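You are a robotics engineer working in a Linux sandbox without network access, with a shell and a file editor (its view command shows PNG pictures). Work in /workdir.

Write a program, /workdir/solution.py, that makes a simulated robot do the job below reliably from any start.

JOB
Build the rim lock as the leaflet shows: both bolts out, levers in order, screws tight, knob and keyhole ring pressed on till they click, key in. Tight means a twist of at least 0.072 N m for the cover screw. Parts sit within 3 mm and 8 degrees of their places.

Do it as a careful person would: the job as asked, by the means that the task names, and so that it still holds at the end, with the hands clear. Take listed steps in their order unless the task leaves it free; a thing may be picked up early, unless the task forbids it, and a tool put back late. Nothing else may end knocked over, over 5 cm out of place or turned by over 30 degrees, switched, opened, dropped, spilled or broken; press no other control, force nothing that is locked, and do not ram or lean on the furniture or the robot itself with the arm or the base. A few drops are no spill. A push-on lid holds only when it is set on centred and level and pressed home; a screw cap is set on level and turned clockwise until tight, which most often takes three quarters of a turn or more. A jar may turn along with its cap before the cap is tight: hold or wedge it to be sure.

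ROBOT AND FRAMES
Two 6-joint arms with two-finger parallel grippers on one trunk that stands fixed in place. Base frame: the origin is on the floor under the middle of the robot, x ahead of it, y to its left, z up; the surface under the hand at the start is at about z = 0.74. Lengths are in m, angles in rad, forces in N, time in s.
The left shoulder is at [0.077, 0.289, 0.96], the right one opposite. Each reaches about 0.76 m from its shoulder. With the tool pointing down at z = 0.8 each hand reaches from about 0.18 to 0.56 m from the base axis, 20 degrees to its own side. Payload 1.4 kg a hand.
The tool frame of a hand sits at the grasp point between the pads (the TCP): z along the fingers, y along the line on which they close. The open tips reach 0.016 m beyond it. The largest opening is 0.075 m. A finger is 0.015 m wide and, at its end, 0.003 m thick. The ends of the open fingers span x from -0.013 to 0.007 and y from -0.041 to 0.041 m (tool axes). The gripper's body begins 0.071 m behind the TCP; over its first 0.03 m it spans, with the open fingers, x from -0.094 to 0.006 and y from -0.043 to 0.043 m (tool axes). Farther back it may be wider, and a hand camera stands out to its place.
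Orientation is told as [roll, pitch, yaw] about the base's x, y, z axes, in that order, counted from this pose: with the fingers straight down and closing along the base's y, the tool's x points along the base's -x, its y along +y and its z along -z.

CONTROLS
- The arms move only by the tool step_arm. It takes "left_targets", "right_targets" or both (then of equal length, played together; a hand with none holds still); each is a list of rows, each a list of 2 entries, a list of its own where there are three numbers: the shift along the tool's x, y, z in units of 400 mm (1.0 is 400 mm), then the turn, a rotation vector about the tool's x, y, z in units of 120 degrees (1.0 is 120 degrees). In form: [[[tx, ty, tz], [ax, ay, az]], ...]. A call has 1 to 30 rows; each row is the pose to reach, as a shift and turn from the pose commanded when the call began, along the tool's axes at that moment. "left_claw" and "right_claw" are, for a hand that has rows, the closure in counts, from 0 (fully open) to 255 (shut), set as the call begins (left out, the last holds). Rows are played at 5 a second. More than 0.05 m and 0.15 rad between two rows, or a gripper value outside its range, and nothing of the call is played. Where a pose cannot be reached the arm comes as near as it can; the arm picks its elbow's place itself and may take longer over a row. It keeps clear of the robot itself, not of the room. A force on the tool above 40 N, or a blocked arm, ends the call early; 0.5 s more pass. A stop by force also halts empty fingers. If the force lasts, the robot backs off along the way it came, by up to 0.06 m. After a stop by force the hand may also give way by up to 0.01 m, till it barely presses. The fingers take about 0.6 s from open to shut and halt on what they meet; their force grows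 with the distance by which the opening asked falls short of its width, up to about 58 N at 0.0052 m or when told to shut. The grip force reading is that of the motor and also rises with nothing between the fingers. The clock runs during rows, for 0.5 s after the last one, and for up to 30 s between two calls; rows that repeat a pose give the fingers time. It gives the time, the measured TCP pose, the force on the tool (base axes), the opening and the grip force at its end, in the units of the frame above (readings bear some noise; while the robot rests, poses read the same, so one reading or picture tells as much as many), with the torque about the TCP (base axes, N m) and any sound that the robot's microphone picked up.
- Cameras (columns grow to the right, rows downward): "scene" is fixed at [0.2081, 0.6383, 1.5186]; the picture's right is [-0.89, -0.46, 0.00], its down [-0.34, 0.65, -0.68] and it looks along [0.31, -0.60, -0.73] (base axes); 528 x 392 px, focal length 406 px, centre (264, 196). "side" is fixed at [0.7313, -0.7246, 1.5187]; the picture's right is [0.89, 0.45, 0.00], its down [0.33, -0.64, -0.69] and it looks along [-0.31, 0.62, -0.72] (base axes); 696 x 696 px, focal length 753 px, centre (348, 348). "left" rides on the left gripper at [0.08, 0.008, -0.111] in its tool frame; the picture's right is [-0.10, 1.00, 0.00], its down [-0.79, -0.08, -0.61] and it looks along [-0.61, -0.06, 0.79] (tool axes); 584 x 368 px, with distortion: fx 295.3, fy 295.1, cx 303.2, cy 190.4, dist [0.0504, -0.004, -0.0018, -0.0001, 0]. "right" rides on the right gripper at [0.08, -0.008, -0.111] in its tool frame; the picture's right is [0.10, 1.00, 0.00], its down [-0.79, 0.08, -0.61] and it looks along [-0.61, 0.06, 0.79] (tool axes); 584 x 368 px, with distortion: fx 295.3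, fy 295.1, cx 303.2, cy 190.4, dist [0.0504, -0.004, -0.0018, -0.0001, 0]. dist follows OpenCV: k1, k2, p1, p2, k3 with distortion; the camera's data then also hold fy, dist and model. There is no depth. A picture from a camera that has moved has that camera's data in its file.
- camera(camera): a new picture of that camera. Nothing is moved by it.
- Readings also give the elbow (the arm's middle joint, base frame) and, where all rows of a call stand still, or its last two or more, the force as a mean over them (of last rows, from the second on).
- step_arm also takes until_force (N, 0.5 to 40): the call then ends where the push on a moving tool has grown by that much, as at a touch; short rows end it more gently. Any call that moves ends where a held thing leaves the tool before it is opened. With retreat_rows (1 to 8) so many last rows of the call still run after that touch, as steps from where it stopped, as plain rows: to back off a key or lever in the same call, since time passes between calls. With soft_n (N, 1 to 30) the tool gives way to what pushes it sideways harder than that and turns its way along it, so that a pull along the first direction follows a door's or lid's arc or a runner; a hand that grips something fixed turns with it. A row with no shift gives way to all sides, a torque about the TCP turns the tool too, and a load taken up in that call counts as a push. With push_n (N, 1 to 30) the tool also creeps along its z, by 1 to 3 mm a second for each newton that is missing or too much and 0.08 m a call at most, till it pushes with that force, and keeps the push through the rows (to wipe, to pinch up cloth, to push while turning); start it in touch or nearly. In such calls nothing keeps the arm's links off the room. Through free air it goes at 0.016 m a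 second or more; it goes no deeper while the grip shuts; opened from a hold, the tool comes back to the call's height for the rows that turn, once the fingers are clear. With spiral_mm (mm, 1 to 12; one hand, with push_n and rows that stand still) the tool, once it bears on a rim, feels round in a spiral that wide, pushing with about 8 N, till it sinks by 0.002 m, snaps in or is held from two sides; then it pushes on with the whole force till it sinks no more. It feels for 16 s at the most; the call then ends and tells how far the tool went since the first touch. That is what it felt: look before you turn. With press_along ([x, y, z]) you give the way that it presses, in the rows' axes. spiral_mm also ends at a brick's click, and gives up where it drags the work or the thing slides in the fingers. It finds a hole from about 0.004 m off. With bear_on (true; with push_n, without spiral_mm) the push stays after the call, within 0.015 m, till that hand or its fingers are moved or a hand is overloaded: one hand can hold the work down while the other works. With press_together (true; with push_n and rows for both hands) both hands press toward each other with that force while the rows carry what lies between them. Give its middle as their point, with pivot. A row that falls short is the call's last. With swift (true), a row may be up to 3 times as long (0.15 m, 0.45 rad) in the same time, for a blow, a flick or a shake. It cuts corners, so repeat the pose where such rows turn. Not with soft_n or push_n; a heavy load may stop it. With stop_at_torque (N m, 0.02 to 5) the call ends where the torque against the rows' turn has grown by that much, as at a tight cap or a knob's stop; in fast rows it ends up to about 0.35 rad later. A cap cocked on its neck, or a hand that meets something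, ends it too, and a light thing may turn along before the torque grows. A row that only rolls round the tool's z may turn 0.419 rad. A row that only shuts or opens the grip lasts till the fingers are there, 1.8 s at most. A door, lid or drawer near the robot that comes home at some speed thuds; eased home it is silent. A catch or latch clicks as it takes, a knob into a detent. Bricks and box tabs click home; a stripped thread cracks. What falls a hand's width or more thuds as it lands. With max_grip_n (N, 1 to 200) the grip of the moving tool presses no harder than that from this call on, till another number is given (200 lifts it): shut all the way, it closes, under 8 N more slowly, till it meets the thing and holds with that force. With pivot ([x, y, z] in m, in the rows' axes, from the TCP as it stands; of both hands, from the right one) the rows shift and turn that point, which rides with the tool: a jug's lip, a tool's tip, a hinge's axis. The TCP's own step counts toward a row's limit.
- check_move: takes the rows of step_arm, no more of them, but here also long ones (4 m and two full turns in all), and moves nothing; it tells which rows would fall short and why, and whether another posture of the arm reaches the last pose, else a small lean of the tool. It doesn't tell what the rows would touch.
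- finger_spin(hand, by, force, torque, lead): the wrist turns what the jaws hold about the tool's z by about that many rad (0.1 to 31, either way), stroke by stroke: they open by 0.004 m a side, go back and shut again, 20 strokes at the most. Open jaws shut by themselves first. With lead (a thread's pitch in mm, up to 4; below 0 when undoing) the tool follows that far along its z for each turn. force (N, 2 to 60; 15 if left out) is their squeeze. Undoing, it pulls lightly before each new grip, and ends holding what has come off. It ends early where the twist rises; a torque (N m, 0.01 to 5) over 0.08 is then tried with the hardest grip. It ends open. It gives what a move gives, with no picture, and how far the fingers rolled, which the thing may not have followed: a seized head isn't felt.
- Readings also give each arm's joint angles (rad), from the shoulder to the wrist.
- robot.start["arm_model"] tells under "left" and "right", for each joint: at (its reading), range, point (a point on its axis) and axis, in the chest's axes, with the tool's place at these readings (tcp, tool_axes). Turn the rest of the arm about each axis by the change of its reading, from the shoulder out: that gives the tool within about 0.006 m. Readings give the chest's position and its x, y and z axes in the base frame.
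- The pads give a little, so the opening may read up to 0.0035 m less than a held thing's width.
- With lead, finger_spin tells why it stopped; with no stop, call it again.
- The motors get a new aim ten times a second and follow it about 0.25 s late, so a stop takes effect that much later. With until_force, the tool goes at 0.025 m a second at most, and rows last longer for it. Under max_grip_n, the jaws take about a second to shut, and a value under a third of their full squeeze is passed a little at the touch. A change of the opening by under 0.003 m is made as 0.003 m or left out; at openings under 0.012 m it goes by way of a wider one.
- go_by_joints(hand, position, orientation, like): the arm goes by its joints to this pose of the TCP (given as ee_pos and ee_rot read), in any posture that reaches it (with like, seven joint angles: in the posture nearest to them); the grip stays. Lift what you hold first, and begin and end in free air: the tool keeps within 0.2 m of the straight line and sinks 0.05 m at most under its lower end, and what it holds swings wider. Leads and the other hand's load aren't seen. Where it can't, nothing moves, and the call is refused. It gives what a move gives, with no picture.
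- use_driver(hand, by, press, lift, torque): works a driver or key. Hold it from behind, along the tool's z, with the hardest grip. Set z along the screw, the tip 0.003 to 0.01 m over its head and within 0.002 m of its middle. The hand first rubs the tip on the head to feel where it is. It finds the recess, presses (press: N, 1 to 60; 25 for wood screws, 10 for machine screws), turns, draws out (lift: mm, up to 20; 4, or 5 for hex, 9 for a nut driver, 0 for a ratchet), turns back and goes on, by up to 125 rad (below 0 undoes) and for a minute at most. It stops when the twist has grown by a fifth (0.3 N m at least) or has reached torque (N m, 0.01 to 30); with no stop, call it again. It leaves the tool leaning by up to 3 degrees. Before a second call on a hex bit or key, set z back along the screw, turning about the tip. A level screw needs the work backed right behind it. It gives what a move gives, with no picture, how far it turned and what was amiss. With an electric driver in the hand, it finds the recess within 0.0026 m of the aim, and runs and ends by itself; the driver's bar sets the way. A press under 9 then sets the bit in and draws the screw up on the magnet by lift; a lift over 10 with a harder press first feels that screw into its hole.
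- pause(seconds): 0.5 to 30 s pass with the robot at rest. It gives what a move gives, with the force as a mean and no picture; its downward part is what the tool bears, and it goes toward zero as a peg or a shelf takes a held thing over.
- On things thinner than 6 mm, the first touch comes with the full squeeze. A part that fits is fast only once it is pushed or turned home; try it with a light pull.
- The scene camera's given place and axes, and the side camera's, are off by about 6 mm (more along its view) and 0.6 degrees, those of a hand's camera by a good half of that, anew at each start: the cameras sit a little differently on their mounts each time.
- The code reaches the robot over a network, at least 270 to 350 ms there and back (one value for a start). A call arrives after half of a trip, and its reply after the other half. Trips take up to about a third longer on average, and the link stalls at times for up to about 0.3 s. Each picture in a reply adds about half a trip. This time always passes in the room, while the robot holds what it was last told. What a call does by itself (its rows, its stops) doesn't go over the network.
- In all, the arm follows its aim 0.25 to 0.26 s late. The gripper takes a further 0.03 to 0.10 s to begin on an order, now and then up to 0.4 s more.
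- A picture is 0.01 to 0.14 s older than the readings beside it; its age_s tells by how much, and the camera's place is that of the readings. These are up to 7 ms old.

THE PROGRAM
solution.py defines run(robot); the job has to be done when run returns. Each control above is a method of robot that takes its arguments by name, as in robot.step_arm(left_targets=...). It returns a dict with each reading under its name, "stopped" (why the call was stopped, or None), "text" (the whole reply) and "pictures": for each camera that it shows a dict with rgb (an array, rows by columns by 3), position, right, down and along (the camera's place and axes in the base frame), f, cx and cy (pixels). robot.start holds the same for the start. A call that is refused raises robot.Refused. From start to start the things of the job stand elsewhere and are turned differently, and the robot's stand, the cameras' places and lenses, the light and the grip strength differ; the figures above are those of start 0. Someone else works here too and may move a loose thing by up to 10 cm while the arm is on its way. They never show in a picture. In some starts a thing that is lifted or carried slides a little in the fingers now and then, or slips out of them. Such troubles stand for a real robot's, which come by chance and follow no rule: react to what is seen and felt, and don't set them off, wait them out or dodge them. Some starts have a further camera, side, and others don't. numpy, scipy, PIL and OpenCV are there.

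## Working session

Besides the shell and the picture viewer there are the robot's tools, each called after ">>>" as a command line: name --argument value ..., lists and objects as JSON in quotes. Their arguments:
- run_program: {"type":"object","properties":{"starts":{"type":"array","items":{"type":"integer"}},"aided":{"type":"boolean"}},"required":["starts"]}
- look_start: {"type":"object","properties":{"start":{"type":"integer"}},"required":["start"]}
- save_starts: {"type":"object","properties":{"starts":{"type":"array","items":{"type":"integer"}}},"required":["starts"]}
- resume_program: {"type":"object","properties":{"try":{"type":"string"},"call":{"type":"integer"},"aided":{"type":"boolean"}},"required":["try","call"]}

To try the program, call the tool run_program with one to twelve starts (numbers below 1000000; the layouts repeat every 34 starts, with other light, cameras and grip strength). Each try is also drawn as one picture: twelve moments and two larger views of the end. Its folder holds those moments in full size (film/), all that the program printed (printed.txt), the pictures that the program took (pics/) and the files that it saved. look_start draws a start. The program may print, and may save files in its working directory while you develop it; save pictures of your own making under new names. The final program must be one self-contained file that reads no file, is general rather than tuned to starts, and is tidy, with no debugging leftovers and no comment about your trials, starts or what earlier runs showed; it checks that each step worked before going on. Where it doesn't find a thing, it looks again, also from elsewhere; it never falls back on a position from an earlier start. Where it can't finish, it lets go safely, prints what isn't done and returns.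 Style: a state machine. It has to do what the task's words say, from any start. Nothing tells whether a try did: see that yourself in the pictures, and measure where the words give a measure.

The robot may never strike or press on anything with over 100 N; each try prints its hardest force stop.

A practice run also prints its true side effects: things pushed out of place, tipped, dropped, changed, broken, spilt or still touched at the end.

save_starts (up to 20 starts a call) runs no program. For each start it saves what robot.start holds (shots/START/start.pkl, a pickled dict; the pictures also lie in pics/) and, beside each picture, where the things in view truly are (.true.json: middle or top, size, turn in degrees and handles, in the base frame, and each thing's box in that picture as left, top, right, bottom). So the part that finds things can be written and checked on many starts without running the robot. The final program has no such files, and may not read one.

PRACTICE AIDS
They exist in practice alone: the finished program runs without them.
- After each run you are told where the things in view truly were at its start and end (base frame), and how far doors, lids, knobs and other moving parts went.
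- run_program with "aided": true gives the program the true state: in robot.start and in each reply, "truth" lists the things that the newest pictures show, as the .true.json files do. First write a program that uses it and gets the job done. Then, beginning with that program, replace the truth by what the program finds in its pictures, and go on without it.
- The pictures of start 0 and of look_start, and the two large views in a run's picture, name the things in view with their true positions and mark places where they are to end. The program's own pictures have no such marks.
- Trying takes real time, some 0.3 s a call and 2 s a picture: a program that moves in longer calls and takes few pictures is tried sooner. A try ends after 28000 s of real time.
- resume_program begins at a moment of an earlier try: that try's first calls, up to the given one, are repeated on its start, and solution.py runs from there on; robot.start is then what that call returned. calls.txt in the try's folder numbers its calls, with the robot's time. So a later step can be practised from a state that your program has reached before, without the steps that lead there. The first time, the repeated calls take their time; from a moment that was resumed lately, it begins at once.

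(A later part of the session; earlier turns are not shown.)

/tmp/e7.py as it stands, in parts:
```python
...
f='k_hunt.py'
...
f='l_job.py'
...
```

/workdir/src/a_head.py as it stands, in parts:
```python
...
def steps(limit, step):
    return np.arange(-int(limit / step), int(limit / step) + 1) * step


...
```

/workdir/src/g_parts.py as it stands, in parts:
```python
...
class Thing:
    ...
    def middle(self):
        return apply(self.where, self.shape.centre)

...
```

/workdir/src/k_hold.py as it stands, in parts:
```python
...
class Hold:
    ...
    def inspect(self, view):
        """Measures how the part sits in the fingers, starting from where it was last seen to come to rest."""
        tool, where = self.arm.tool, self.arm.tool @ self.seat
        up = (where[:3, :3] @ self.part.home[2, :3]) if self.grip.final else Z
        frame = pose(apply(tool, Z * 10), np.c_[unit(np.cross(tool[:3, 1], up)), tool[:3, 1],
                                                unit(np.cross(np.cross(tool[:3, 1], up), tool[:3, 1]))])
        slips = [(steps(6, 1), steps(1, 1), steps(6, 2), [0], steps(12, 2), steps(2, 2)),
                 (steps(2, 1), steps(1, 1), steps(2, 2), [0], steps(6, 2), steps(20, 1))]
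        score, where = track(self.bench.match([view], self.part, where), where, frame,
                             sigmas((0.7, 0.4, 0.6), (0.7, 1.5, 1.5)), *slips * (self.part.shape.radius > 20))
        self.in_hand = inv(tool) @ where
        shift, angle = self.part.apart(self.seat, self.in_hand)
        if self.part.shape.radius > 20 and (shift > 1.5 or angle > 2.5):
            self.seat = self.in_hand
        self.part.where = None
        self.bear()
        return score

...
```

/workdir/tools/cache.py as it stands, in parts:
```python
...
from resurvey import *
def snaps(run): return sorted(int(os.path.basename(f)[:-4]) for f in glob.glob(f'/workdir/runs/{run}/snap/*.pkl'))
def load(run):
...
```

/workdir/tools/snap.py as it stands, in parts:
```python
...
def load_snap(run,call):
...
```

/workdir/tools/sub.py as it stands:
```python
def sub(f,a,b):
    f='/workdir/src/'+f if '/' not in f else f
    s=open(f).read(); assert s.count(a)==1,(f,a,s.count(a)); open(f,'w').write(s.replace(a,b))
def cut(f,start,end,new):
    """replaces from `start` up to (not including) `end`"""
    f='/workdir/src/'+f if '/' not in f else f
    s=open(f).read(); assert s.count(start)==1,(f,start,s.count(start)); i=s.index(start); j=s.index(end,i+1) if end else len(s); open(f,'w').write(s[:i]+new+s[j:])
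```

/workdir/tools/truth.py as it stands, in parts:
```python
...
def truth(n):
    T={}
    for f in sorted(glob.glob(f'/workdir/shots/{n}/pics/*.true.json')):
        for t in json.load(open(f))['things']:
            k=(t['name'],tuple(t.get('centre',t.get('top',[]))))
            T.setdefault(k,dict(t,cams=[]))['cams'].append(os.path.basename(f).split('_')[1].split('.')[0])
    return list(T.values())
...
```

>>> run_program --starts '[114,115,116,117,118,119,120,121,122,123]'

```text
start 114: the program ran to its end; ended at 721 s after 251 calls; force stops 0; side effects: rim bolt is still touched; picture: runs/040_start114/film.png
truly, at the start (base frame, m): brass deadbolt middle [0.33, -0.192, 0.749], turned -112.0 degrees; red lock lever middle [0.578, -0.023, 0.755], turned -94.0 degrees; yellow lock lever middle [0.404, -0.012, 0.755], turned -94.0 degrees; green lock lever middle [0.636, -0.026, 0.755], turned -94.0 degrees; blue lock lever middle [0.52, -0.019, 0.755], turned -94.0 degrees; white lock lever middle [0.462, -0.016, 0.755], turned -94.0 degrees; bevelled brass bolt middle [0.399, -0.341, 0.748], turned 92.0 degrees; latch spring middle [0.479, -0.314, 0.746], turned 95.0 degrees; brass follower middle [0.448, -0.42, 0.749], turned -170.0 degrees; black lock cover middle [0.538, -0.406, 0.757], turned -89.0 degrees; square spindle middle [0.653, 0.149, 0.771], turned -102.0 degrees; brass knob rose middle [0.62, -0.185, 0.744], turned 6.0 degrees; long bit key middle [0.655, 0.063, 0.743], turned 95.0 degrees; cover screw middle [0.437, 0.106, 0.744], turned 121.0 degrees; cover screw middle [0.35, 0.053, 0.744], turned -65.0 degrees; white china knob middle [0.545, 0.316, 0.764], turned -58.0 degrees
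truly, at the end (base frame, m): brass deadbolt middle [0.343, -0.246, 0.749], turned -119.0 degrees; red lock lever middle [0.578, -0.023, 0.755], turned -94.0 degrees; yellow lock lever middle [0.404, -0.012, 0.755], turned -94.0 degrees; green lock lever middle [0.636, -0.026, 0.755], turned -94.0 degrees; blue lock lever middle [0.52, -0.019, 0.755], turned -94.0 degrees; white lock lever middle [0.462, -0.016, 0.755], turned -94.0 degrees; bevelled brass bolt middle [0.399, -0.341, 0.748], turned 92.0 degrees; latch spring middle [0.479, -0.314, 0.746], turned 95.0 degrees; brass follower middle [0.448, -0.42, 0.749], turned -170.0 degrees; black lock cover middle [0.538, -0.406, 0.757], turned -89.0 degrees; square spindle middle [0.653, 0.149, 0.771], turned -102.0 degrees; brass knob rose middle [0.62, -0.185, 0.744], turned 6.0 degrees; long bit key middle [0.655, 0.063, 0.743], turned 95.0 degrees; cover screw middle [0.437, 0.106, 0.744], turned 121.0 degrees; cover screw middle [0.35, 0.053, 0.744], turned -65.0 degrees; white china knob middle [0.545, 0.316, 0.764], turned -58.0 degrees
pick: the deadbolt is not where it was
EXC pick deadbolt TypeError("can't multiply sequence by non-int of type 'numpy.bool'")
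calls 251 sim 720 real 1155 fitted 0

start 115: the program ran to its end; ended at 585 s after 199 calls; force stops 0; side effects: rim bolt is still touched; picture: runs/040_start115/film.png
truly, at the start (base frame, m): brass deadbolt middle [0.277, 0.306, 0.749], turned -87.0 degrees; red lock lever middle [0.579, 0.174, 0.755], turned -91.0 degrees; yellow lock lever middle [0.405, 0.177, 0.755], turned -91.0 degrees; green lock lever middle [0.637, 0.173, 0.755], turned -91.0 degrees; blue lock lever middle [0.521, 0.175, 0.755], turned -91.0 degrees; white lock lever middle [0.463, 0.176, 0.755], turned -91.0 degrees; bevelled brass bolt middle [0.336, -0.178, 0.748], turned 111.0 degrees; latch spring middle [0.334, 0.023, 0.746], turned 31.0 degrees; brass follower middle [0.57, -0.026, 0.749], turned -59.0 degrees; black lock cover middle [0.508, -0.215, 0.759], turned 73.0 degrees; square spindle middle [0.492, 0.351, 0.771], turned -99.0 degrees; brass knob rose middle [0.293, 0.453, 0.744], turned -115.0 degrees; long bit key middle [0.412, 0.312, 0.743], turned 0.0 degrees; cover screw middle [0.628, 0.483, 0.744], turned 24.0 degrees; cover screw middle [0.298, 0.085, 0.744], turned 158.0 degrees; white china knob middle [0.636, 0.336, 0.764], turned 168.0 degrees
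truly, at the end (base frame, m): brass deadbolt middle [0.277, 0.306, 0.749], turned -87.0 degrees; red lock lever middle [0.579, 0.174, 0.755], turned -91.0 degrees; yellow lock lever middle [0.405, 0.177, 0.755], turned -91.0 degrees; green lock lever middle [0.637, 0.173, 0.755], turned -91.0 degrees; blue lock lever middle [0.521, 0.175, 0.755], turned -91.0 degrees; white lock lever middle [0.463, 0.176, 0.755], turned -91.0 degrees; bevelled brass bolt middle [0.336, -0.178, 0.748], turned 111.0 degrees; latch spring middle [0.334, 0.023, 0.746], turned 31.0 degrees; brass follower middle [0.57, -0.026, 0.749], turned -59.0 degrees; black lock cover middle [0.508, -0.215, 0.759], turned 73.0 degrees; square spindle middle [0.492, 0.351, 0.771], turned -99.0 degrees; brass knob rose middle [0.293, 0.453, 0.744], turned -115.0 degrees; long bit key middle [0.412, 0.312, 0.743], turned 0.0 degrees; cover screw middle [0.628, 0.483, 0.744], turned 24.0 degrees; cover screw middle [0.298, 0.085, 0.744], turned 158.0 degrees; white china knob middle [0.636, 0.336, 0.764], turned 168.0 degrees
EXC pick deadbolt TypeError("can't multiply sequence by non-int of type 'numpy.bool'")
calls 199 sim 584 real 1013 fitted 0

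start 116: the program ran to its end; ended at 560 s after 199 calls; force stops 0; side effects: rim bolt is still touched; picture: runs/040_start116/film.png
truly, at the start (base frame, m): brass deadbolt middle [0.293, 0.008, 0.749], turned 88.0 degrees; red lock lever middle [0.488, 0.149, 0.755], turned -89.0 degrees; yellow lock lever middle [0.314, 0.145, 0.755], turned -89.0 degrees; green lock lever middle [0.546, 0.151, 0.755], turned -89.0 degrees; blue lock lever middle [0.43, 0.148, 0.755], turned -89.0 degrees; white lock lever middle [0.372, 0.146, 0.755], turned -89.0 degrees; bevelled brass bolt middle [0.311, -0.217, 0.748], turned -92.0 degrees; latch spring middle [0.38, -0.221, 0.746], turned 178.0 degrees; brass follower middle [0.595, -0.041, 0.749], turned -171.0 degrees; black lock cover middle [0.283, -0.393, 0.747], turned -107.0 degrees; square spindle middle [0.51, 0.275, 0.771], turned -90.0 degrees; brass knob rose middle [0.618, 0.156, 0.744], turned 3.0 degrees; long bit key middle [0.24, 0.042, 0.743], turned -121.0 degrees; cover screw middle [0.652, 0.268, 0.743], turned -170.0 degrees; cover screw middle [0.6, 0.298, 0.744], turned 15.0 degrees; white china knob middle [0.458, 0.426, 0.764], turned 163.0 degrees
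truly, at the end (base frame, m): brass deadbolt middle [0.293, 0.008, 0.749], turned 89.0 degrees; red lock lever middle [0.488, 0.149, 0.755], turned -89.0 degrees; yellow lock lever middle [0.314, 0.145, 0.755], turned -89.0 degrees; green lock lever middle [0.546, 0.151, 0.755], turned -89.0 degrees; blue lock lever middle [0.43, 0.148, 0.755], turned -89.0 degrees; white lock lever middle [0.372, 0.146, 0.755], turned -89.0 degrees; bevelled brass bolt middle [0.311, -0.217, 0.748], turned -92.0 degrees; latch spring middle [0.38, -0.221, 0.746], turned 178.0 degrees; brass follower middle [0.595, -0.041, 0.749], turned -171.0 degrees; black lock cover middle [0.283, -0.393, 0.747], turned -107.0 degrees; square spindle middle [0.51, 0.275, 0.771], turned -90.0 degrees; brass knob rose middle [0.618, 0.156, 0.744], turned 3.0 degrees; long bit key middle [0.24, 0.042, 0.743], turned -121.0 degrees; cover screw middle [0.652, 0.268, 0.743], turned -170.0 degrees; white china knob middle [0.458, 0.426, 0.764], turned 163.0 degrees; brass keyhole ring middle [0.242, -0.212, 0.744], turned 77.0 degrees
EXC pick deadbolt TypeError("can't multiply sequence by non-int of type 'numpy.bool'")
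calls 199 sim 560 real 950 fitted 0

start 117: the program ran to its end; ended at 558 s after 189 calls; force stops 0; side effects: rim bolt is still touched; picture: runs/040_start117/film.png
truly, at the start (base frame, m): brass deadbolt middle [0.296, -0.129, 0.749], turned -112.0 degrees; red lock lever middle [0.49, 0.093, 0.755], turned -91.0 degrees; yellow lock lever middle [0.316, 0.097, 0.755], turned -91.0 degrees; green lock lever middle [0.548, 0.092, 0.755], turned -91.0 degrees; blue lock lever middle [0.432, 0.094, 0.755], turned -91.0 degrees; white lock lever middle [0.374, 0.095, 0.755], turned -91.0 degrees; bevelled brass bolt middle [0.293, -0.321, 0.748], turned 96.0 degrees; latch spring middle [0.302, -0.215, 0.746], turned 168.0 degrees; brass follower middle [0.261, -0.028, 0.749], turned 109.0 degrees; black lock cover middle [0.507, -0.284, 0.76], turned 169.0 degrees; square spindle middle [0.528, 0.261, 0.771], turned -89.0 degrees; brass knob rose middle [0.288, 0.385, 0.744], turned 173.0 degrees; long bit key middle [0.656, 0.237, 0.743], turned 66.0 degrees; cover screw middle [0.398, 0.288, 0.744], turned 31.0 degrees; cover screw middle [0.575, -0.096, 0.744], turned 25.0 degrees; white china knob middle [0.575, 0.418, 0.764], turned -112.0 degrees
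truly, at the end (base frame, m): brass deadbolt middle [0.296, -0.13, 0.75], turned -112.0 degrees; red lock lever middle [0.49, 0.093, 0.755], turned -91.0 degrees; yellow lock lever middle [0.316, 0.097, 0.755], turned -91.0 degrees; green lock lever middle [0.548, 0.092, 0.755], turned -91.0 degrees; blue lock lever middle [0.432, 0.094, 0.755], turned -91.0 degrees; white lock lever middle [0.374, 0.095, 0.755], turned -91.0 degrees; bevelled brass bolt middle [0.293, -0.321, 0.748], turned 96.0 degrees; latch spring middle [0.302, -0.215, 0.746], turned 168.0 degrees; brass follower middle [0.261, -0.028, 0.749], turned 109.0 degrees; black lock cover middle [0.507, -0.284, 0.76], turned 169.0 degrees; square spindle middle [0.528, 0.261, 0.771], turned -89.0 degrees; brass knob rose middle [0.288, 0.385, 0.744], turned 173.0 degrees; long bit key middle [0.656, 0.237, 0.743], turned 66.0 degrees; cover screw middle [0.398, 0.288, 0.744], turned 31.0 degrees; cover screw middle [0.575, -0.096, 0.744], turned 25.0 degrees; white china knob middle [0.575, 0.418, 0.764], turned -112.0 degrees
EXC pick deadbolt TypeError("can't multiply sequence by non-int of type 'numpy.bool'")
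calls 189 sim 558 real 988 fitted 0

start 118: the program ran to its end; ended at 640 s after 226 calls; force stops 0; side effects: rim bolt is still touched; picture: runs/040_start118/film.png
truly, at the start (base frame, m): brass deadbolt middle [0.571, -0.005, 0.749], turned -74.0 degrees; red lock lever middle [0.52, 0.174, 0.755], turned -91.0 degrees; yellow lock lever middle [0.346, 0.176, 0.755], turned -91.0 degrees; green lock lever middle [0.578, 0.173, 0.755], turned -91.0 degrees; blue lock lever middle [0.462, 0.175, 0.755], turned -91.0 degrees; white lock lever middle [0.404, 0.175, 0.755], turned -91.0 degrees; bevelled brass bolt middle [0.278, 0.05, 0.748], turned 100.0 degrees; latch spring middle [0.526, 0.096, 0.746], turned 106.0 degrees; brass follower middle [0.281, -0.082, 0.749], turned 10.0 degrees; black lock cover middle [0.417, -0.271, 0.747], turned -176.0 degrees; square spindle middle [0.415, 0.358, 0.771], turned -93.0 degrees; brass knob rose middle [0.585, 0.46, 0.744], turned -157.0 degrees; long bit key middle [0.521, 0.315, 0.743], turned -7.0 degrees; cover screw middle [0.573, 0.406, 0.744], turned 139.0 degrees; cover screw middle [0.282, 0.253, 0.744], turned 36.0 degrees; white china knob middle [0.251, 0.413, 0.764], turned -26.0 degrees
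truly, at the end (base frame, m): brass deadbolt middle [0.571, -0.005, 0.75], turned -75.0 degrees; red lock lever middle [0.52, 0.174, 0.755], turned -91.0 degrees; yellow lock lever middle [0.346, 0.176, 0.755], turned -91.0 degrees; green lock lever middle [0.578, 0.173, 0.755], turned -91.0 degrees; blue lock lever middle [0.462, 0.175, 0.755], turned -91.0 degrees; white lock lever middle [0.404, 0.175, 0.755], turned -91.0 degrees; bevelled brass bolt middle [0.278, 0.05, 0.748], turned 100.0 degrees; latch spring middle [0.526, 0.096, 0.746], turned 106.0 degrees; brass follower middle [0.281, -0.082, 0.749], turned 10.0 degrees; black lock cover middle [0.417, -0.271, 0.747], turned -176.0 degrees; square spindle middle [0.415, 0.358, 0.771], turned -93.0 degrees; brass knob rose middle [0.585, 0.46, 0.744], turned -157.0 degrees; long bit key middle [0.521, 0.315, 0.743], turned -7.0 degrees; cover screw middle [0.573, 0.406, 0.744], turned 139.0 degrees; cover screw middle [0.282, 0.253, 0.744], turned 36.0 degrees; white china knob middle [0.251, 0.413, 0.764], turned -26.0 degrees
EXC pick deadbolt TypeError("can't multiply sequence by non-int of type 'numpy.bool'")
calls 226 sim 640 real 1044 fitted 0

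start 119: the program ran to its end; ended at 497 s after 169 calls; force stops 0; side effects: rim bolt is still touched; picture: runs/040_start119/film.png
truly, at the start (base frame, m): brass deadbolt middle [0.234, 0.178, 0.749], turned -83.0 degrees; red lock lever middle [0.479, 0.041, 0.755], turned -90.0 degrees; yellow lock lever middle [0.305, 0.041, 0.755], turned -90.0 degrees; green lock lever middle [0.537, 0.041, 0.755], turned -90.0 degrees; blue lock lever middle [0.421, 0.041, 0.755], turned -90.0 degrees; white lock lever middle [0.363, 0.041, 0.755], turned -90.0 degrees; bevelled brass bolt middle [0.274, -0.144, 0.748], turned -112.0 degrees; latch spring middle [0.508, -0.218, 0.746], turned -35.0 degrees; brass follower middle [0.526, -0.281, 0.749], turned -173.0 degrees; black lock cover middle [0.441, -0.394, 0.76], turned 20.0 degrees; square spindle middle [0.465, 0.183, 0.771], turned -90.0 degrees; brass knob rose middle [0.473, 0.342, 0.744], turned -81.0 degrees; long bit key middle [0.324, 0.252, 0.743], turned 62.0 degrees; cover screw middle [0.333, 0.166, 0.743], turned 165.0 degrees; cover screw middle [0.608, 0.103, 0.744], turned -127.0 degrees; white china knob middle [0.6, -0.121, 0.764], turned 105.0 degrees
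truly, at the end (base frame, m): brass deadbolt middle [0.234, 0.178, 0.749], turned -83.0 degrees; red lock lever middle [0.479, 0.041, 0.755], turned -90.0 degrees; yellow lock lever middle [0.305, 0.041, 0.755], turned -90.0 degrees; green lock lever middle [0.537, 0.041, 0.755], turned -90.0 degrees; blue lock lever middle [0.421, 0.041, 0.755], turned -90.0 degrees; white lock lever middle [0.363, 0.041, 0.755], turned -90.0 degrees; bevelled brass bolt middle [0.274, -0.144, 0.748], turned -112.0 degrees; latch spring middle [0.508, -0.218, 0.746], turned -35.0 degrees; brass follower middle [0.526, -0.281, 0.749], turned -173.0 degrees; black lock cover middle [0.441, -0.394, 0.76], turned 20.0 degrees; square spindle middle [0.465, 0.183, 0.771], turned -90.0 degrees; brass knob rose middle [0.473, 0.342, 0.744], turned -81.0 degrees; long bit key middle [0.324, 0.252, 0.743], turned 62.0 degrees; cover screw middle [0.333, 0.166, 0.743], turned 165.0 degrees; cover screw middle [0.608, 0.103, 0.744], turned -127.0 degrees; white china knob middle [0.6, -0.121, 0.764], turned 105.0 degrees
EXC pick deadbolt TypeError("can't multiply sequence by non-int of type 'numpy.bool'")
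calls 169 sim 497 real 839 fitted 0

start 120: the program ran to its end; ended at 638 s after 221 calls; force stops 0; side effects: rim bolt is still touched; picture: runs/040_start120/film.png
truly, at the start (base frame, m): brass deadbolt middle [0.361, -0.162, 0.749], turned -147.0 degrees; red lock lever middle [0.535, -0.012, 0.755], turned -94.0 degrees; yellow lock lever middle [0.361, 0.0, 0.755], turned -94.0 degrees; green lock lever middle [0.593, -0.017, 0.755], turned -94.0 degrees; blue lock lever middle [0.477, -0.008, 0.755], turned -94.0 degrees; white lock lever middle [0.419, -0.004, 0.755], turned -94.0 degrees; bevelled brass bolt middle [0.349, -0.305, 0.748], turned 70.0 degrees; latch spring middle [0.609, -0.161, 0.746], turned -52.0 degrees; brass follower middle [0.339, -0.423, 0.749], turned 126.0 degrees; black lock cover middle [0.542, -0.403, 0.761], turned -83.0 degrees; square spindle middle [0.61, 0.125, 0.771], turned -90.0 degrees; brass knob rose middle [0.52, 0.173, 0.744], turned 180.0 degrees; long bit key middle [0.69, 0.109, 0.743], turned -33.0 degrees; cover screw middle [0.428, 0.083, 0.744], turned -178.0 degrees; cover screw middle [0.478, -0.095, 0.747], turned 35.0 degrees; white china knob middle [0.567, 0.34, 0.764], turned -110.0 degrees
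truly, at the end (base frame, m): brass deadbolt middle [0.36, -0.163, 0.749], turned -147.0 degrees; red lock lever middle [0.535, -0.012, 0.755], turned -94.0 degrees; yellow lock lever middle [0.361, 0.0, 0.755], turned -94.0 degrees; green lock lever middle [0.593, -0.017, 0.755], turned -94.0 degrees; blue lock lever middle [0.477, -0.008, 0.755], turned -94.0 degrees; white lock lever middle [0.419, -0.004, 0.755], turned -94.0 degrees; bevelled brass bolt middle [0.349, -0.305, 0.748], turned 70.0 degrees; latch spring middle [0.609, -0.161, 0.746], turned -52.0 degrees; brass follower middle [0.339, -0.423, 0.749], turned 126.0 degrees; black lock cover middle [0.542, -0.403, 0.761], turned -83.0 degrees; square spindle middle [0.61, 0.125, 0.771], turned -90.0 degrees; brass knob rose middle [0.52, 0.173, 0.744], turned 180.0 degrees; long bit key middle [0.69, 0.109, 0.743], turned -33.0 degrees; cover screw middle [0.428, 0.083, 0.744], turned -178.0 degrees; cover screw middle [0.478, -0.095, 0.747], turned 35.0 degrees; white china knob middle [0.567, 0.34, 0.764], turned -110.0 degrees
EXC pick deadbolt TypeError("can't multiply sequence by non-int of type 'numpy.bool'")
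calls 221 sim 637 real 1027 fitted 0

start 121: the program ran to its end; ended at 505 s after 178 calls; force stops 0; side effects: rim bolt is still touched; picture: runs/040_start121/film.png
truly, at the start (base frame, m): brass deadbolt middle [0.256, -0.072, 0.749], turned -103.0 degrees; red lock lever middle [0.503, -0.01, 0.755], turned -90.0 degrees; yellow lock lever middle [0.329, -0.01, 0.755], turned -90.0 degrees; green lock lever middle [0.561, -0.01, 0.755], turned -90.0 degrees; blue lock lever middle [0.445, -0.01, 0.755], turned -90.0 degrees; white lock lever middle [0.387, -0.01, 0.755], turned -90.0 degrees; bevelled brass bolt middle [0.282, -0.308, 0.748], turned 62.0 degrees; latch spring middle [0.506, -0.315, 0.746], turned -176.0 degrees; brass follower middle [0.418, -0.314, 0.75], turned -8.0 degrees; black lock cover middle [0.531, -0.458, 0.761], turned -100.0 degrees; square spindle middle [0.519, 0.116, 0.771], turned -110.0 degrees; brass knob rose middle [0.537, -0.197, 0.744], turned -6.0 degrees; long bit key middle [0.413, 0.337, 0.743], turned -133.0 degrees; cover screw middle [0.586, -0.117, 0.744], turned 99.0 degrees; cover screw middle [0.45, 0.132, 0.744], turned -146.0 degrees; white china knob middle [0.637, 0.118, 0.764], turned 24.0 degrees
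truly, at the end (base frame, m): brass deadbolt middle [0.256, -0.073, 0.75], turned -104.0 degrees; red lock lever middle [0.503, -0.01, 0.755], turned -90.0 degrees; yellow lock lever middle [0.329, -0.01, 0.755], turned -90.0 degrees; green lock lever middle [0.561, -0.01, 0.755], turned -90.0 degrees; blue lock lever middle [0.445, -0.01, 0.755], turned -90.0 degrees; white lock lever middle [0.387, -0.01, 0.755], turned -90.0 degrees; bevelled brass bolt middle [0.282, -0.308, 0.748], turned 62.0 degrees; latch spring middle [0.506, -0.315, 0.746], turned -176.0 degrees; brass follower middle [0.418, -0.314, 0.75], turned -8.0 degrees; black lock cover middle [0.531, -0.458, 0.761], turned -100.0 degrees; square spindle middle [0.519, 0.116, 0.771], turned -110.0 degrees; brass knob rose middle [0.537, -0.197, 0.744], turned -6.0 degrees; long bit key middle [0.413, 0.337, 0.743], turned -133.0 degrees; cover screw middle [0.45, 0.132, 0.744], turned -146.0 degrees; white china knob middle [0.637, 0.118, 0.764], turned 24.0 degrees; brass keyhole ring middle [0.384, -0.448, 0.744], turned -79.0 degrees
EXC pick deadbolt TypeError("can't multiply sequence by non-int of type 'numpy.bool'")
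calls 178 sim 505 real 944 fitted 0

start 122: the program ran to its end; ended at 543 s after 193 calls; force stops 0; side effects: rim bolt is still touched; picture: runs/040_start122/film.png
truly, at the start (base frame, m): brass deadbolt middle [0.224, -0.031, 0.749], turned 118.0 degrees; red lock lever middle [0.453, 0.146, 0.755], turned -89.0 degrees; yellow lock lever middle [0.279, 0.142, 0.755], turned -89.0 degrees; green lock lever middle [0.511, 0.147, 0.755], turned -89.0 degrees; blue lock lever middle [0.395, 0.144, 0.755], turned -89.0 degrees; white lock lever middle [0.337, 0.143, 0.755], turned -89.0 degrees; bevelled brass bolt middle [0.504, -0.006, 0.748], turned 113.0 degrees; latch spring middle [0.37, 0.066, 0.746], turned -53.0 degrees; brass follower middle [0.207, -0.368, 0.749], turned -142.0 degrees; black lock cover middle [0.478, -0.233, 0.76], turned 152.0 degrees; square spindle middle [0.439, 0.274, 0.771], turned -115.0 degrees; brass knob rose middle [0.664, 0.32, 0.744], turned 64.0 degrees; long bit key middle [0.466, 0.38, 0.743], turned -109.0 degrees; cover screw middle [0.302, 0.249, 0.744], turned 163.0 degrees; cover screw middle [0.569, 0.247, 0.743], turned 122.0 degrees; white china knob middle [0.266, 0.34, 0.764], turned -124.0 degrees
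truly, at the end (base frame, m): brass deadbolt middle [0.224, -0.031, 0.749], turned 118.0 degrees; red lock lever middle [0.453, 0.146, 0.755], turned -89.0 degrees; yellow lock lever middle [0.279, 0.142, 0.755], turned -89.0 degrees; green lock lever middle [0.511, 0.147, 0.755], turned -89.0 degrees; blue lock lever middle [0.395, 0.144, 0.755], turned -89.0 degrees; white lock lever middle [0.337, 0.143, 0.755], turned -89.0 degrees; bevelled brass bolt middle [0.504, -0.006, 0.748], turned 113.0 degrees; latch spring middle [0.37, 0.066, 0.746], turned -53.0 degrees; brass follower middle [0.207, -0.368, 0.749], turned -142.0 degrees; black lock cover middle [0.478, -0.233, 0.76], turned 152.0 degrees; square spindle middle [0.439, 0.274, 0.771], turned -115.0 degrees; brass knob rose middle [0.664, 0.32, 0.744], turned 64.0 degrees; long bit key middle [0.466, 0.38, 0.743], turned -109.0 degrees; cover screw middle [0.302, 0.249, 0.744], turned 163.0 degrees; white china knob middle [0.266, 0.34, 0.764], turned -124.0 degrees; brass keyhole ring middle [0.516, -0.116, 0.744], turned -16.0 degrees
EXC pick deadbolt TypeError("can't multiply sequence by non-int of type 'numpy.bool'")
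calls 193 sim 542 real 988 fitted 0

start 123: the program ran to its end; ended at 664 s after 218 calls; force stops 0; side effects: rim bolt is still touched; picture: runs/040_start123/film.png
truly, at the start (base frame, m): brass deadbolt middle [0.569, -0.226, 0.749], turned -91.0 degrees; red lock lever middle [0.469, -0.052, 0.755], turned -92.0 degrees; yellow lock lever middle [0.295, -0.046, 0.755], turned -92.0 degrees; green lock lever middle [0.527, -0.055, 0.755], turned -92.0 degrees; blue lock lever middle [0.411, -0.05, 0.755], turned -92.0 degrees; white lock lever middle [0.353, -0.048, 0.755], turned -92.0 degrees; bevelled brass bolt middle [0.282, -0.229, 0.748], turned 65.0 degrees; latch spring middle [0.239, -0.419, 0.746], turned -17.0 degrees; brass follower middle [0.326, -0.4, 0.749], turned -48.0 degrees; black lock cover middle [0.553, -0.439, 0.761], turned -87.0 degrees; square spindle middle [0.502, 0.115, 0.771], turned -100.0 degrees; brass knob rose middle [0.415, 0.157, 0.744], turned 60.0 degrees; long bit key middle [0.611, 0.161, 0.743], turned 33.0 degrees; cover screw middle [0.485, 0.263, 0.744], turned -131.0 degrees; cover screw middle [0.323, 0.051, 0.744], turned 133.0 degrees; white china knob middle [0.749, 0.062, 0.764], turned 71.0 degrees
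truly, at the end (base frame, m): brass deadbolt middle [0.569, -0.226, 0.749], turned -91.0 degrees; red lock lever middle [0.469, -0.052, 0.755], turned -92.0 degrees; yellow lock lever middle [0.295, -0.046, 0.755], turned -92.0 degrees; green lock lever middle [0.527, -0.055, 0.755], turned -92.0 degrees; blue lock lever middle [0.411, -0.05, 0.755], turned -92.0 degrees; white lock lever middle [0.353, -0.048, 0.755], turned -92.0 degrees; bevelled brass bolt middle [0.282, -0.229, 0.748], turned 65.0 degrees; latch spring middle [0.239, -0.419, 0.746], turned -17.0 degrees; brass follower middle [0.326, -0.4, 0.749], turned -48.0 degrees; black lock cover middle [0.553, -0.439, 0.761], turned -87.0 degrees; square spindle middle [0.502, 0.115, 0.771], turned -100.0 degrees; brass knob rose middle [0.415, 0.157, 0.744], turned 60.0 degrees; long bit key middle [0.611, 0.161, 0.743], turned 33.0 degrees; cover screw middle [0.485, 0.263, 0.744], turned -131.0 degrees; cover screw middle [0.323, 0.051, 0.744], turned 133.0 degrees; white china knob middle [0.749, 0.062, 0.764], turned 71.0 degrees
EXC pick deadbolt TypeError("can't multiply sequence by non-int of type 'numpy.bool'")
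calls 218 sim 663 real 1086 fitted 0
```

```bash
cd /workdir && python3 - <<'E'
import sys; sys.path.insert(0,'tools')
from sub import *
sub('k_hold.py','''        slips = [(steps(6, 1), steps(1, 1), steps(6, 2), [0], steps(12, 2), steps(2, 2)),
                 (steps(2, 1), steps(1, 1), steps(2, 2), [0], steps(6, 2), steps(20, 1))]
''','''        large = self.part.shape.radius > 20
        slips = [(steps(6, 1), steps(1, 1), steps(6, 2), [0], steps(12, 2), steps(2, 2)),
                 (steps(2, 1), steps(1, 1), steps(2, 2), [0], steps(6, 2), steps(20, 1))] if large else []
''')
sub('k_hold.py','*slips * (self.part.shape.radius > 20))','*slips)')
sub('k_hold.py','if self.part.shape.radius > 20 and (shift','if large and (shift')
E
cat tools/finder.py | head -40; cat tools/truth.py; grep -v "travel\|opening" runs/040_start114/log.txt | head -60; ls runs/040_start114
```

```text
"""finder.py RUN…: candidates for the small parts, against the truth"""
import sys; sys.path.insert(0,'/workdir/tools')
from cache import *
TN={'deadbolt':'brass deadbolt','latch':'bevelled brass bolt','follower':'brass follower','spring':'latch spring','cover':'black lock cover','first screw':'cover screw','second screw':'cover screw','spindle':'square spindle','rose':'brass knob rose','keyhole ring':'keyhole','knob':'white china knob','key':'long bit key'}
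def truths(run,B):
    T=truth(int(run.split('start')[1])%34); P={}
    for p in B.parts: P[p.name]=[np.array(t['centre'])*1000 for t in T if TN.get(p.name,p.name.replace(' lever',' lock lever')) in t['name']]
    pairs=[(P[p.name][0],apply(B.old[p.name],p.shape.centre)) for p in B.parts if len(P[p.name])==1 and B.old[p.name] is not None]
    a,b=(np.array([complex(*x[k][:2]) for x in pairs]) for k in(0,1)); ok=abs(b-a-np.median((b-a).real)-1j*np.median((b-a).imag))<15
    c=np.polyfit(a[ok],b[ok],1); f=lambda p:(lambda z:np.array([z.real,z.imag]))(np.polyval(c,complex(*p[:2])))
    return {k:[f(p) for p in v] for k,v in P.items()},[t['name'] for t in T]
if __name__=='__main__':
    for run in RUNS:
        B=load(run); P,N=truths(run,B)
        print(run,{k:('?' if not P[k] else None if B.old[k] is None else round(min(np.linalg.norm(B.named[k].middle[:2]-p) for p in P[k]))) for k in P if 'lever' not in k}, set(N)-set(TN.values())-{n for n in N if 'lever' in n})
import json,glob,sys,os
def truth(n):
    T={}
    for f in sorted(glob.glob(f'/workdir/shots/{n}/pics/*.true.json')):
        for t in json.load(open(f))['things']:
            k=(t['name'],tuple(t.get('centre',t.get('top',[]))))
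            T.setdefault(k,dict(t,cams=[]))['cams'].append(os.path.basename(f).split('_')[1].split('.')[0])
    return list(T.values())
if __name__=='__main__':
    for n in sys.argv[1:]:
        print('start',n)
        for t in sorted(truth(n),key=lambda t:t['name']):
            print('  ',{k:v for k,v in t.items() if k!='box'})
   0    0.0 == survey None (real 0 s, cpu 2 s)
 214  624.6    track v[211] CASE score 0.59 moved [-0.5 -0.5 0.3][0.0 -0.1 0.0]
 214  624.6    track v[214] CASE score 0.58 moved [-0.7 0.1 0.2][0.2 0.1 0.1]
 214  624.6 == next_part None (real 1071 s, cpu 170 s)
 214  624.6 == choose deadbolt (real 1071 s, cpu 170 s)
 214  624.6    plan right cost 1.2 width 36.1 at [329.2 -193.2 749.5] tilt 7° direct
 214  624.6 == pick deadbolt (real 1071 s, cpu 170 s)
 219  638.1    track v[219] DEADBOLT score 0.06 moved [7.4 -7.8 -0.5][0.1 -0.1 10.1]
 219  638.1 SETBACK pick deadbolt Setback('the deadbolt is not where it was')
 219  638.1 == recover deadbolt (real 1082 s, cpu 171 s)
 222  643.6 == find deadbolt (real 1086 s, cpu 171 s)
 229  659.0    suspects [352.0 -228.0] [408.0 12.0] last [329.2 -193.2 749.5]
 229  659.0    EXAMINE [352.0 -228.0 752.0]
 236  677.3    CONVINCING deadbolt score 0.72 agreement 0.94
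 236  677.3    fits 0.72 0.72 0.72 0.51 0.53 0.57 0.43 0.41 0.32 0.72 0.06 0.05 0.32 views [226, 229, 233, 236] -> True ('[341.5 -246.6 749.5]', '', 'up', array([0., 0., 1.]))
 236  677.3 == choose deadbolt (real 1120 s, cpu 176 s)
 236  677.3    plan right cost 1.7 width 24 at [341.5 -246.6 749.5] tilt 23° direct
 236  677.3 == pick deadbolt (real 1120 s, cpu 176 s)
 241  699.7    track v[241] DEADBOLT score 0.70 moved [0.4 0.6 0.3][0.2 -0.1 0.2]
 243  705.2       ease  [-1.2 -0.4 -1.0][-0.1 0.3 -0.2]
 245  706.6    track v[245] DEADBOLT score 0.66 moved [0.2 -0.6 0.5][0.1 -0.1 -0.3]
 246  710.5       ease onward [-0.1 -1.1 -0.8][0.2 0.0 -0.2]
 247  713.8       ease onward [-2.0 -0.8 -1.4][-0.1 0.4 -0.1]
 248  717.1       ease onward [-1.6 -0.3 -1.5][-0.2 0.0 -0.3]
 248  717.1     landed in 3 [-0.8 0.3 -0.8][-0.2 -0.1 -0.2] False
 251  720.4 SETBACK pick deadbolt Traceback (most recent call last):
  File "solution.py", line 2682, in traced
    try: return state()
                ~~~~~^^
  File "solution.py", line 2463, in pick
    self.hold.inspect(arm.look())
    ~~~~~~~~~~~~~~~~~^^^^^^^^^^^^
  File "solution.py", line 2042, in inspect
    sigmas((0.7, 0.4, 0.6), (0.7, 1.5, 1.5)), *slips * (self.part.shape.radius > 20))
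                                               ~~~~~~^~~~~~~~~~~~~~~~~~~~~~~~~~~~~~~
TypeError: can't multiply sequence by non-int of type 'numpy.bool'

 251  720.4 Traceback (most recent call last):
  File "solution.py", line 2778, in run
    state = job.step(state) if hasattr(job, 'step') else state()
            ~~~~~~~~^^^^^^^
  File "solution.py", line 2686, in step
    return _step(self, traced)
  File "solution.py", line 2393, in step
    return state()
  File "solution.py", line 2682, in traced
    try: return state()
                ~~~~~^^
  File "solution.py", line 2463, in pick
    self.hold.inspect(arm.look())
    ~~~~~~~~~~~~~~~~~^^^^^^^^^^^^
  File "solution.py", line 2042, in inspect
    sigmas((0.7, 0.4, 0.6), (0.7, 1.5, 1.5)), *slips * (self.part.shape.radius > 20))
                                               ~~~~~~^~~~~~~~~~~~~~~~~~~~~~~~~~~~~~~
TypeError: can't multiply sequence by non-int of type 'numpy.bool'

calls.txt
clutter.pkl
events.pkl
film
film.png
log.txt
pics
printed.txt
snap
solution.py
```

```bash
cd /workdir && cat > tools/surveyed.py <<'E'
"""surveyed.py RUN…: what the survey found, against the truth"""
import sys; sys.path.insert(0,'/workdir/tools')
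from snap import *
from truth import truth
import glob,os
TN={'deadbolt':'brass deadbolt','latch':'bevelled brass bolt','follower':'brass follower','spring':'latch spring','cover':'black lock cover','first screw':'cover screw','second screw':'cover screw','spindle':'square spindle','rose':'brass knob rose','keyhole ring':'keyhole','knob':'white china knob','key':'long bit key'}
for run in sys.argv[1:]:
    run=os.path.basename(run)
    calls=sorted(int(os.path.basename(f)[:-4]) for f in glob.glob(f'/workdir/runs/{run}/snap/*.pkl'))
    job=load_snap(run,calls[1]); B=job.bench
    T=truth(int(run.split('start')[1])%34); P={}
    for p in B.parts: P[p.name]=[np.array(t['centre'])*1000 for t in T if TN.get(p.name,p.name.replace(' lever',' lock lever')) in t['name']]
    pairs=[(P[p.name][0],p.middle) for p in B.parts if len(P[p.name])==1 and p.where is not None]
    a,b=(np.array([complex(*x[k][:2]) for x in pairs]) for k in(0,1)); ok=abs(b-a-np.median((b-a).real)-1j*np.median((b-a).imag))<15
    c=np.polyfit(a[ok],b[ok],1); f=lambda p:(lambda z:np.array([z.real,z.imag]))(np.polyval(c,complex(*p[:2])))
    print(run,calls[1],'driver',B.driver.where is not None and B.driver.middle[:2].round(),' '.join('%s:%s'%(p.name.replace(' lever','').replace(' ','_'),'None' if p.where is None else '?%s'%p.middle[:2].round() if not P[p.name] else round(min(np.linalg.norm(p.middle[:2]-f(q)) for q in P[p.name]))) for p in B.parts))
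E
OMP_NUM_THREADS=1 timeout 500 python3 tools/surveyed.py runs/040*; grep -h "landed\|ease" runs/040*/log.txt | cut -c1-100 | head -70
```

```text
040_start114 214 driver [ 529. -620.] deadbolt:1 red:0 yellow:1 green:1 blue:1 white:0 latch:0 follower:0 spring:1 cover:0 first_screw:0 second_screw:1 spindle:0 rose:0 keyhole_ring:?[ 415. -210.] knob:2 key:1
040_start115 183 driver [ 495. -437.] deadbolt:1 red:1 yellow:1 green:1 blue:1 white:1 latch:0 follower:0 spring:303 cover:1 first_screw:2 second_screw:1 spindle:0 rose:1 keyhole_ring:?[ 421. -362.] knob:1 key:2
040_start116 184 driver [ 574. -388.] deadbolt:1 red:0 yellow:0 green:1 blue:0 white:0 latch:1 follower:1 spring:1 cover:0 first_screw:0 second_screw:1 spindle:0 rose:1 keyhole_ring:?[ 235. -206.] knob:1 key:2
040_start117 175 driver [ 511. -476.] deadbolt:0 red:0 yellow:0 green:0 blue:0 white:1 latch:0 follower:0 spring:1 cover:0 first_screw:0 second_screw:1 spindle:0 rose:1 keyhole_ring:?[ 251. -462.] knob:1 key:1
040_start118 210 driver [ 375. -396.] deadbolt:1 red:0 yellow:0 green:0 blue:1 white:0 latch:0 follower:1 spring:1 cover:0 first_screw:1 second_screw:1 spindle:0 rose:1 keyhole_ring:?[ 401. -158.] knob:0 key:2
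040_start119 155 driver False deadbolt:1 red:0 yellow:0 green:0 blue:0 white:0 latch:None follower:None spring:None cover:None first_screw:1 second_screw:1 spindle:1 rose:0 keyhole_ring:None knob:None key:1
040_start120 209 driver [ 536. -617.] deadbolt:1 red:1 yellow:0 green:1 blue:0 white:0 latch:0 follower:0 spring:1 cover:0 first_screw:1 second_screw:2 spindle:0 rose:0 keyhole_ring:?[ 388. -433.] knob:1 key:3
040_start121 164 driver False deadbolt:0 red:1 yellow:0 green:0 blue:0 white:0 latch:0 follower:1 spring:0 cover:0 first_screw:1 second_screw:1 spindle:0 rose:0 keyhole_ring:?[ 390. -447.] knob:0 key:1
040_start122 179 driver [ 495. -448.] deadbolt:0 red:0 yellow:0 green:0 blue:1 white:1 latch:1 follower:1 spring:0 cover:1 first_screw:0 second_screw:1 spindle:1 rose:0 keyhole_ring:?[ 522. -112.] knob:1 key:2
040_start123 204 driver False deadbolt:0 red:1 yellow:0 green:0 blue:1 white:1 latch:1 follower:0 spring:2 cover:0 first_screw:268 second_screw:0 spindle:0 rose:0 keyhole_ring:1 knob:1 key:1
 243  705.2       ease  [-1.2 -0.4 -1.0][-0.1 0.3 -0.2]
 246  710.5       ease onward [-0.1 -1.1 -0.8][0.2 0.0 -0.2]
 247  713.8       ease onward [-2.0 -0.8 -1.4][-0.1 0.4 -0.1]
 248  717.1       ease onward [-1.6 -0.3 -1.5][-0.2 0.0 -0.3]
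 248  717.1     landed in 3 [-0.8 0.3 -0.8][-0.2 -0.1 -0.2] False
 192  572.2       ease  [-0.5 -0.0 -0.8][-0.1 0.0 0.0]
 195  577.5       ease onward [-2.2 -0.3 -1.5][-0.0 -0.1 0.0]
 196  580.8       ease onward [-0.9 -0.2 -1.3][-0.1 -0.1 0.1]
 196  580.8     landed in 2 [-0.1 -0.1 -0.7][-0.1 -0.1 0.1] False
 192  547.6       ease  [-0.8 0.5 -0.8][0.2 0.3 -0.0]
 195  552.9       ease onward [-0.9 -0.2 -0.6][-0.2 0.1 -0.1]
 196  556.2       ease onward [-0.8 -0.6 0.4][-0.2 -0.2 -0.1]
 196  556.2     landed in 2 [-0.4 -0.6 0.6][-0.1 -0.2 -0.1] False
 182  546.1       ease  [-0.9 -0.5 -0.1][-0.1 0.0 -0.0]
 185  551.2       ease onward [-1.9 -1.1 -1.2][0.1 0.1 -0.1]
 186  554.6       ease onward [-2.0 -1.1 -0.7][-0.1 -0.0 0.0]
 186  554.6     landed in 2 [-1.2 -0.7 -0.2][-0.1 -0.1 0.1] False
 217  621.5       ease  [0.3 -0.4 2.5][-0.2 -0.1 0.1]
 220  626.8       ease onward [1.6 -0.8 2.1][-0.3 -0.6 0.1]
 221  630.0       ease onward [2.5 -0.7 2.6][-0.3 -0.5 0.1]
 222  633.2       ease onward [2.5 -1.6 4.4][-0.5 -0.7 -0.0]
 223  636.5       ease onward [1.5 -0.6 2.6][-0.2 -0.5 0.0]
 223  636.5     landed in 4 [-0.3 0.3 -0.0][0.1 -0.0 -0.0] False
 162  484.6       ease  [-0.5 -0.5 0.7][0.0 -0.0 0.1]
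 165  489.9       ease onward [-1.9 0.2 0.3][-0.0 0.0 -0.0]
 166  493.2       ease onward [-0.4 -0.1 0.4][0.2 -0.2 -0.0]
 166  493.2     landed in 2 [0.3 -0.2 0.3][0.2 -0.2 -0.0] False
 215  629.1       ease  [-0.5 -0.7 -1.1][0.0 0.1 -0.0]
 218  634.1       ease onward [-0.1 -0.7 -0.3][-0.1 -0.2 -0.1]
 218  634.1     landed in 1 [-0.1 -0.7 -0.3][-0.1 -0.2 -0.1] False
 170  488.9       ease  [-0.5 -0.1 0.4][-0.1 0.2 0.2]
 173  494.1       ease onward [-1.8 -2.2 -0.7][0.0 0.1 0.0]
 174  497.6       ease onward [-0.3 0.1 -1.1][0.2 -0.2 -0.0]
 175  501.2       ease onward [-0.9 -0.3 -0.5][0.0 -0.3 0.1]
 175  501.2     landed in 3 [-0.4 0.2 0.2][-0.1 -0.3 0.0] False
 185  527.8       ease  [-0.8 0.0 0.8][-0.1 0.1 0.0]
 188  532.9       ease onward [-1.1 -1.2 -0.3][-0.1 -0.1 -0.0]
 189  536.1       ease onward [-0.3 0.2 -1.1][-0.0 -0.0 0.0]
 190  539.3       ease onward [-0.9 -1.3 -1.1][0.1 -0.1 -0.2]
 190  539.3     landed in 3 [-0.5 -1.1 -0.6][0.1 -0.0 -0.2] False
 210  647.5       ease  [-0.4 0.9 -1.3][-0.1 0.1 -0.1]
 213  652.7       ease onward [-0.0 -0.6 0.7][-0.0 -0.2 -0.0]
 214  656.2       ease onward [-1.2 -0.3 -1.3][-0.0 -0.1 0.1]
 215  659.8       ease onward [-0.3 0.8 -0.1][-0.0 -0.3 0.3]
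 215  659.8     landed in 3 [0.2 1.0 0.2][0.0 -0.2 0.3] False
```

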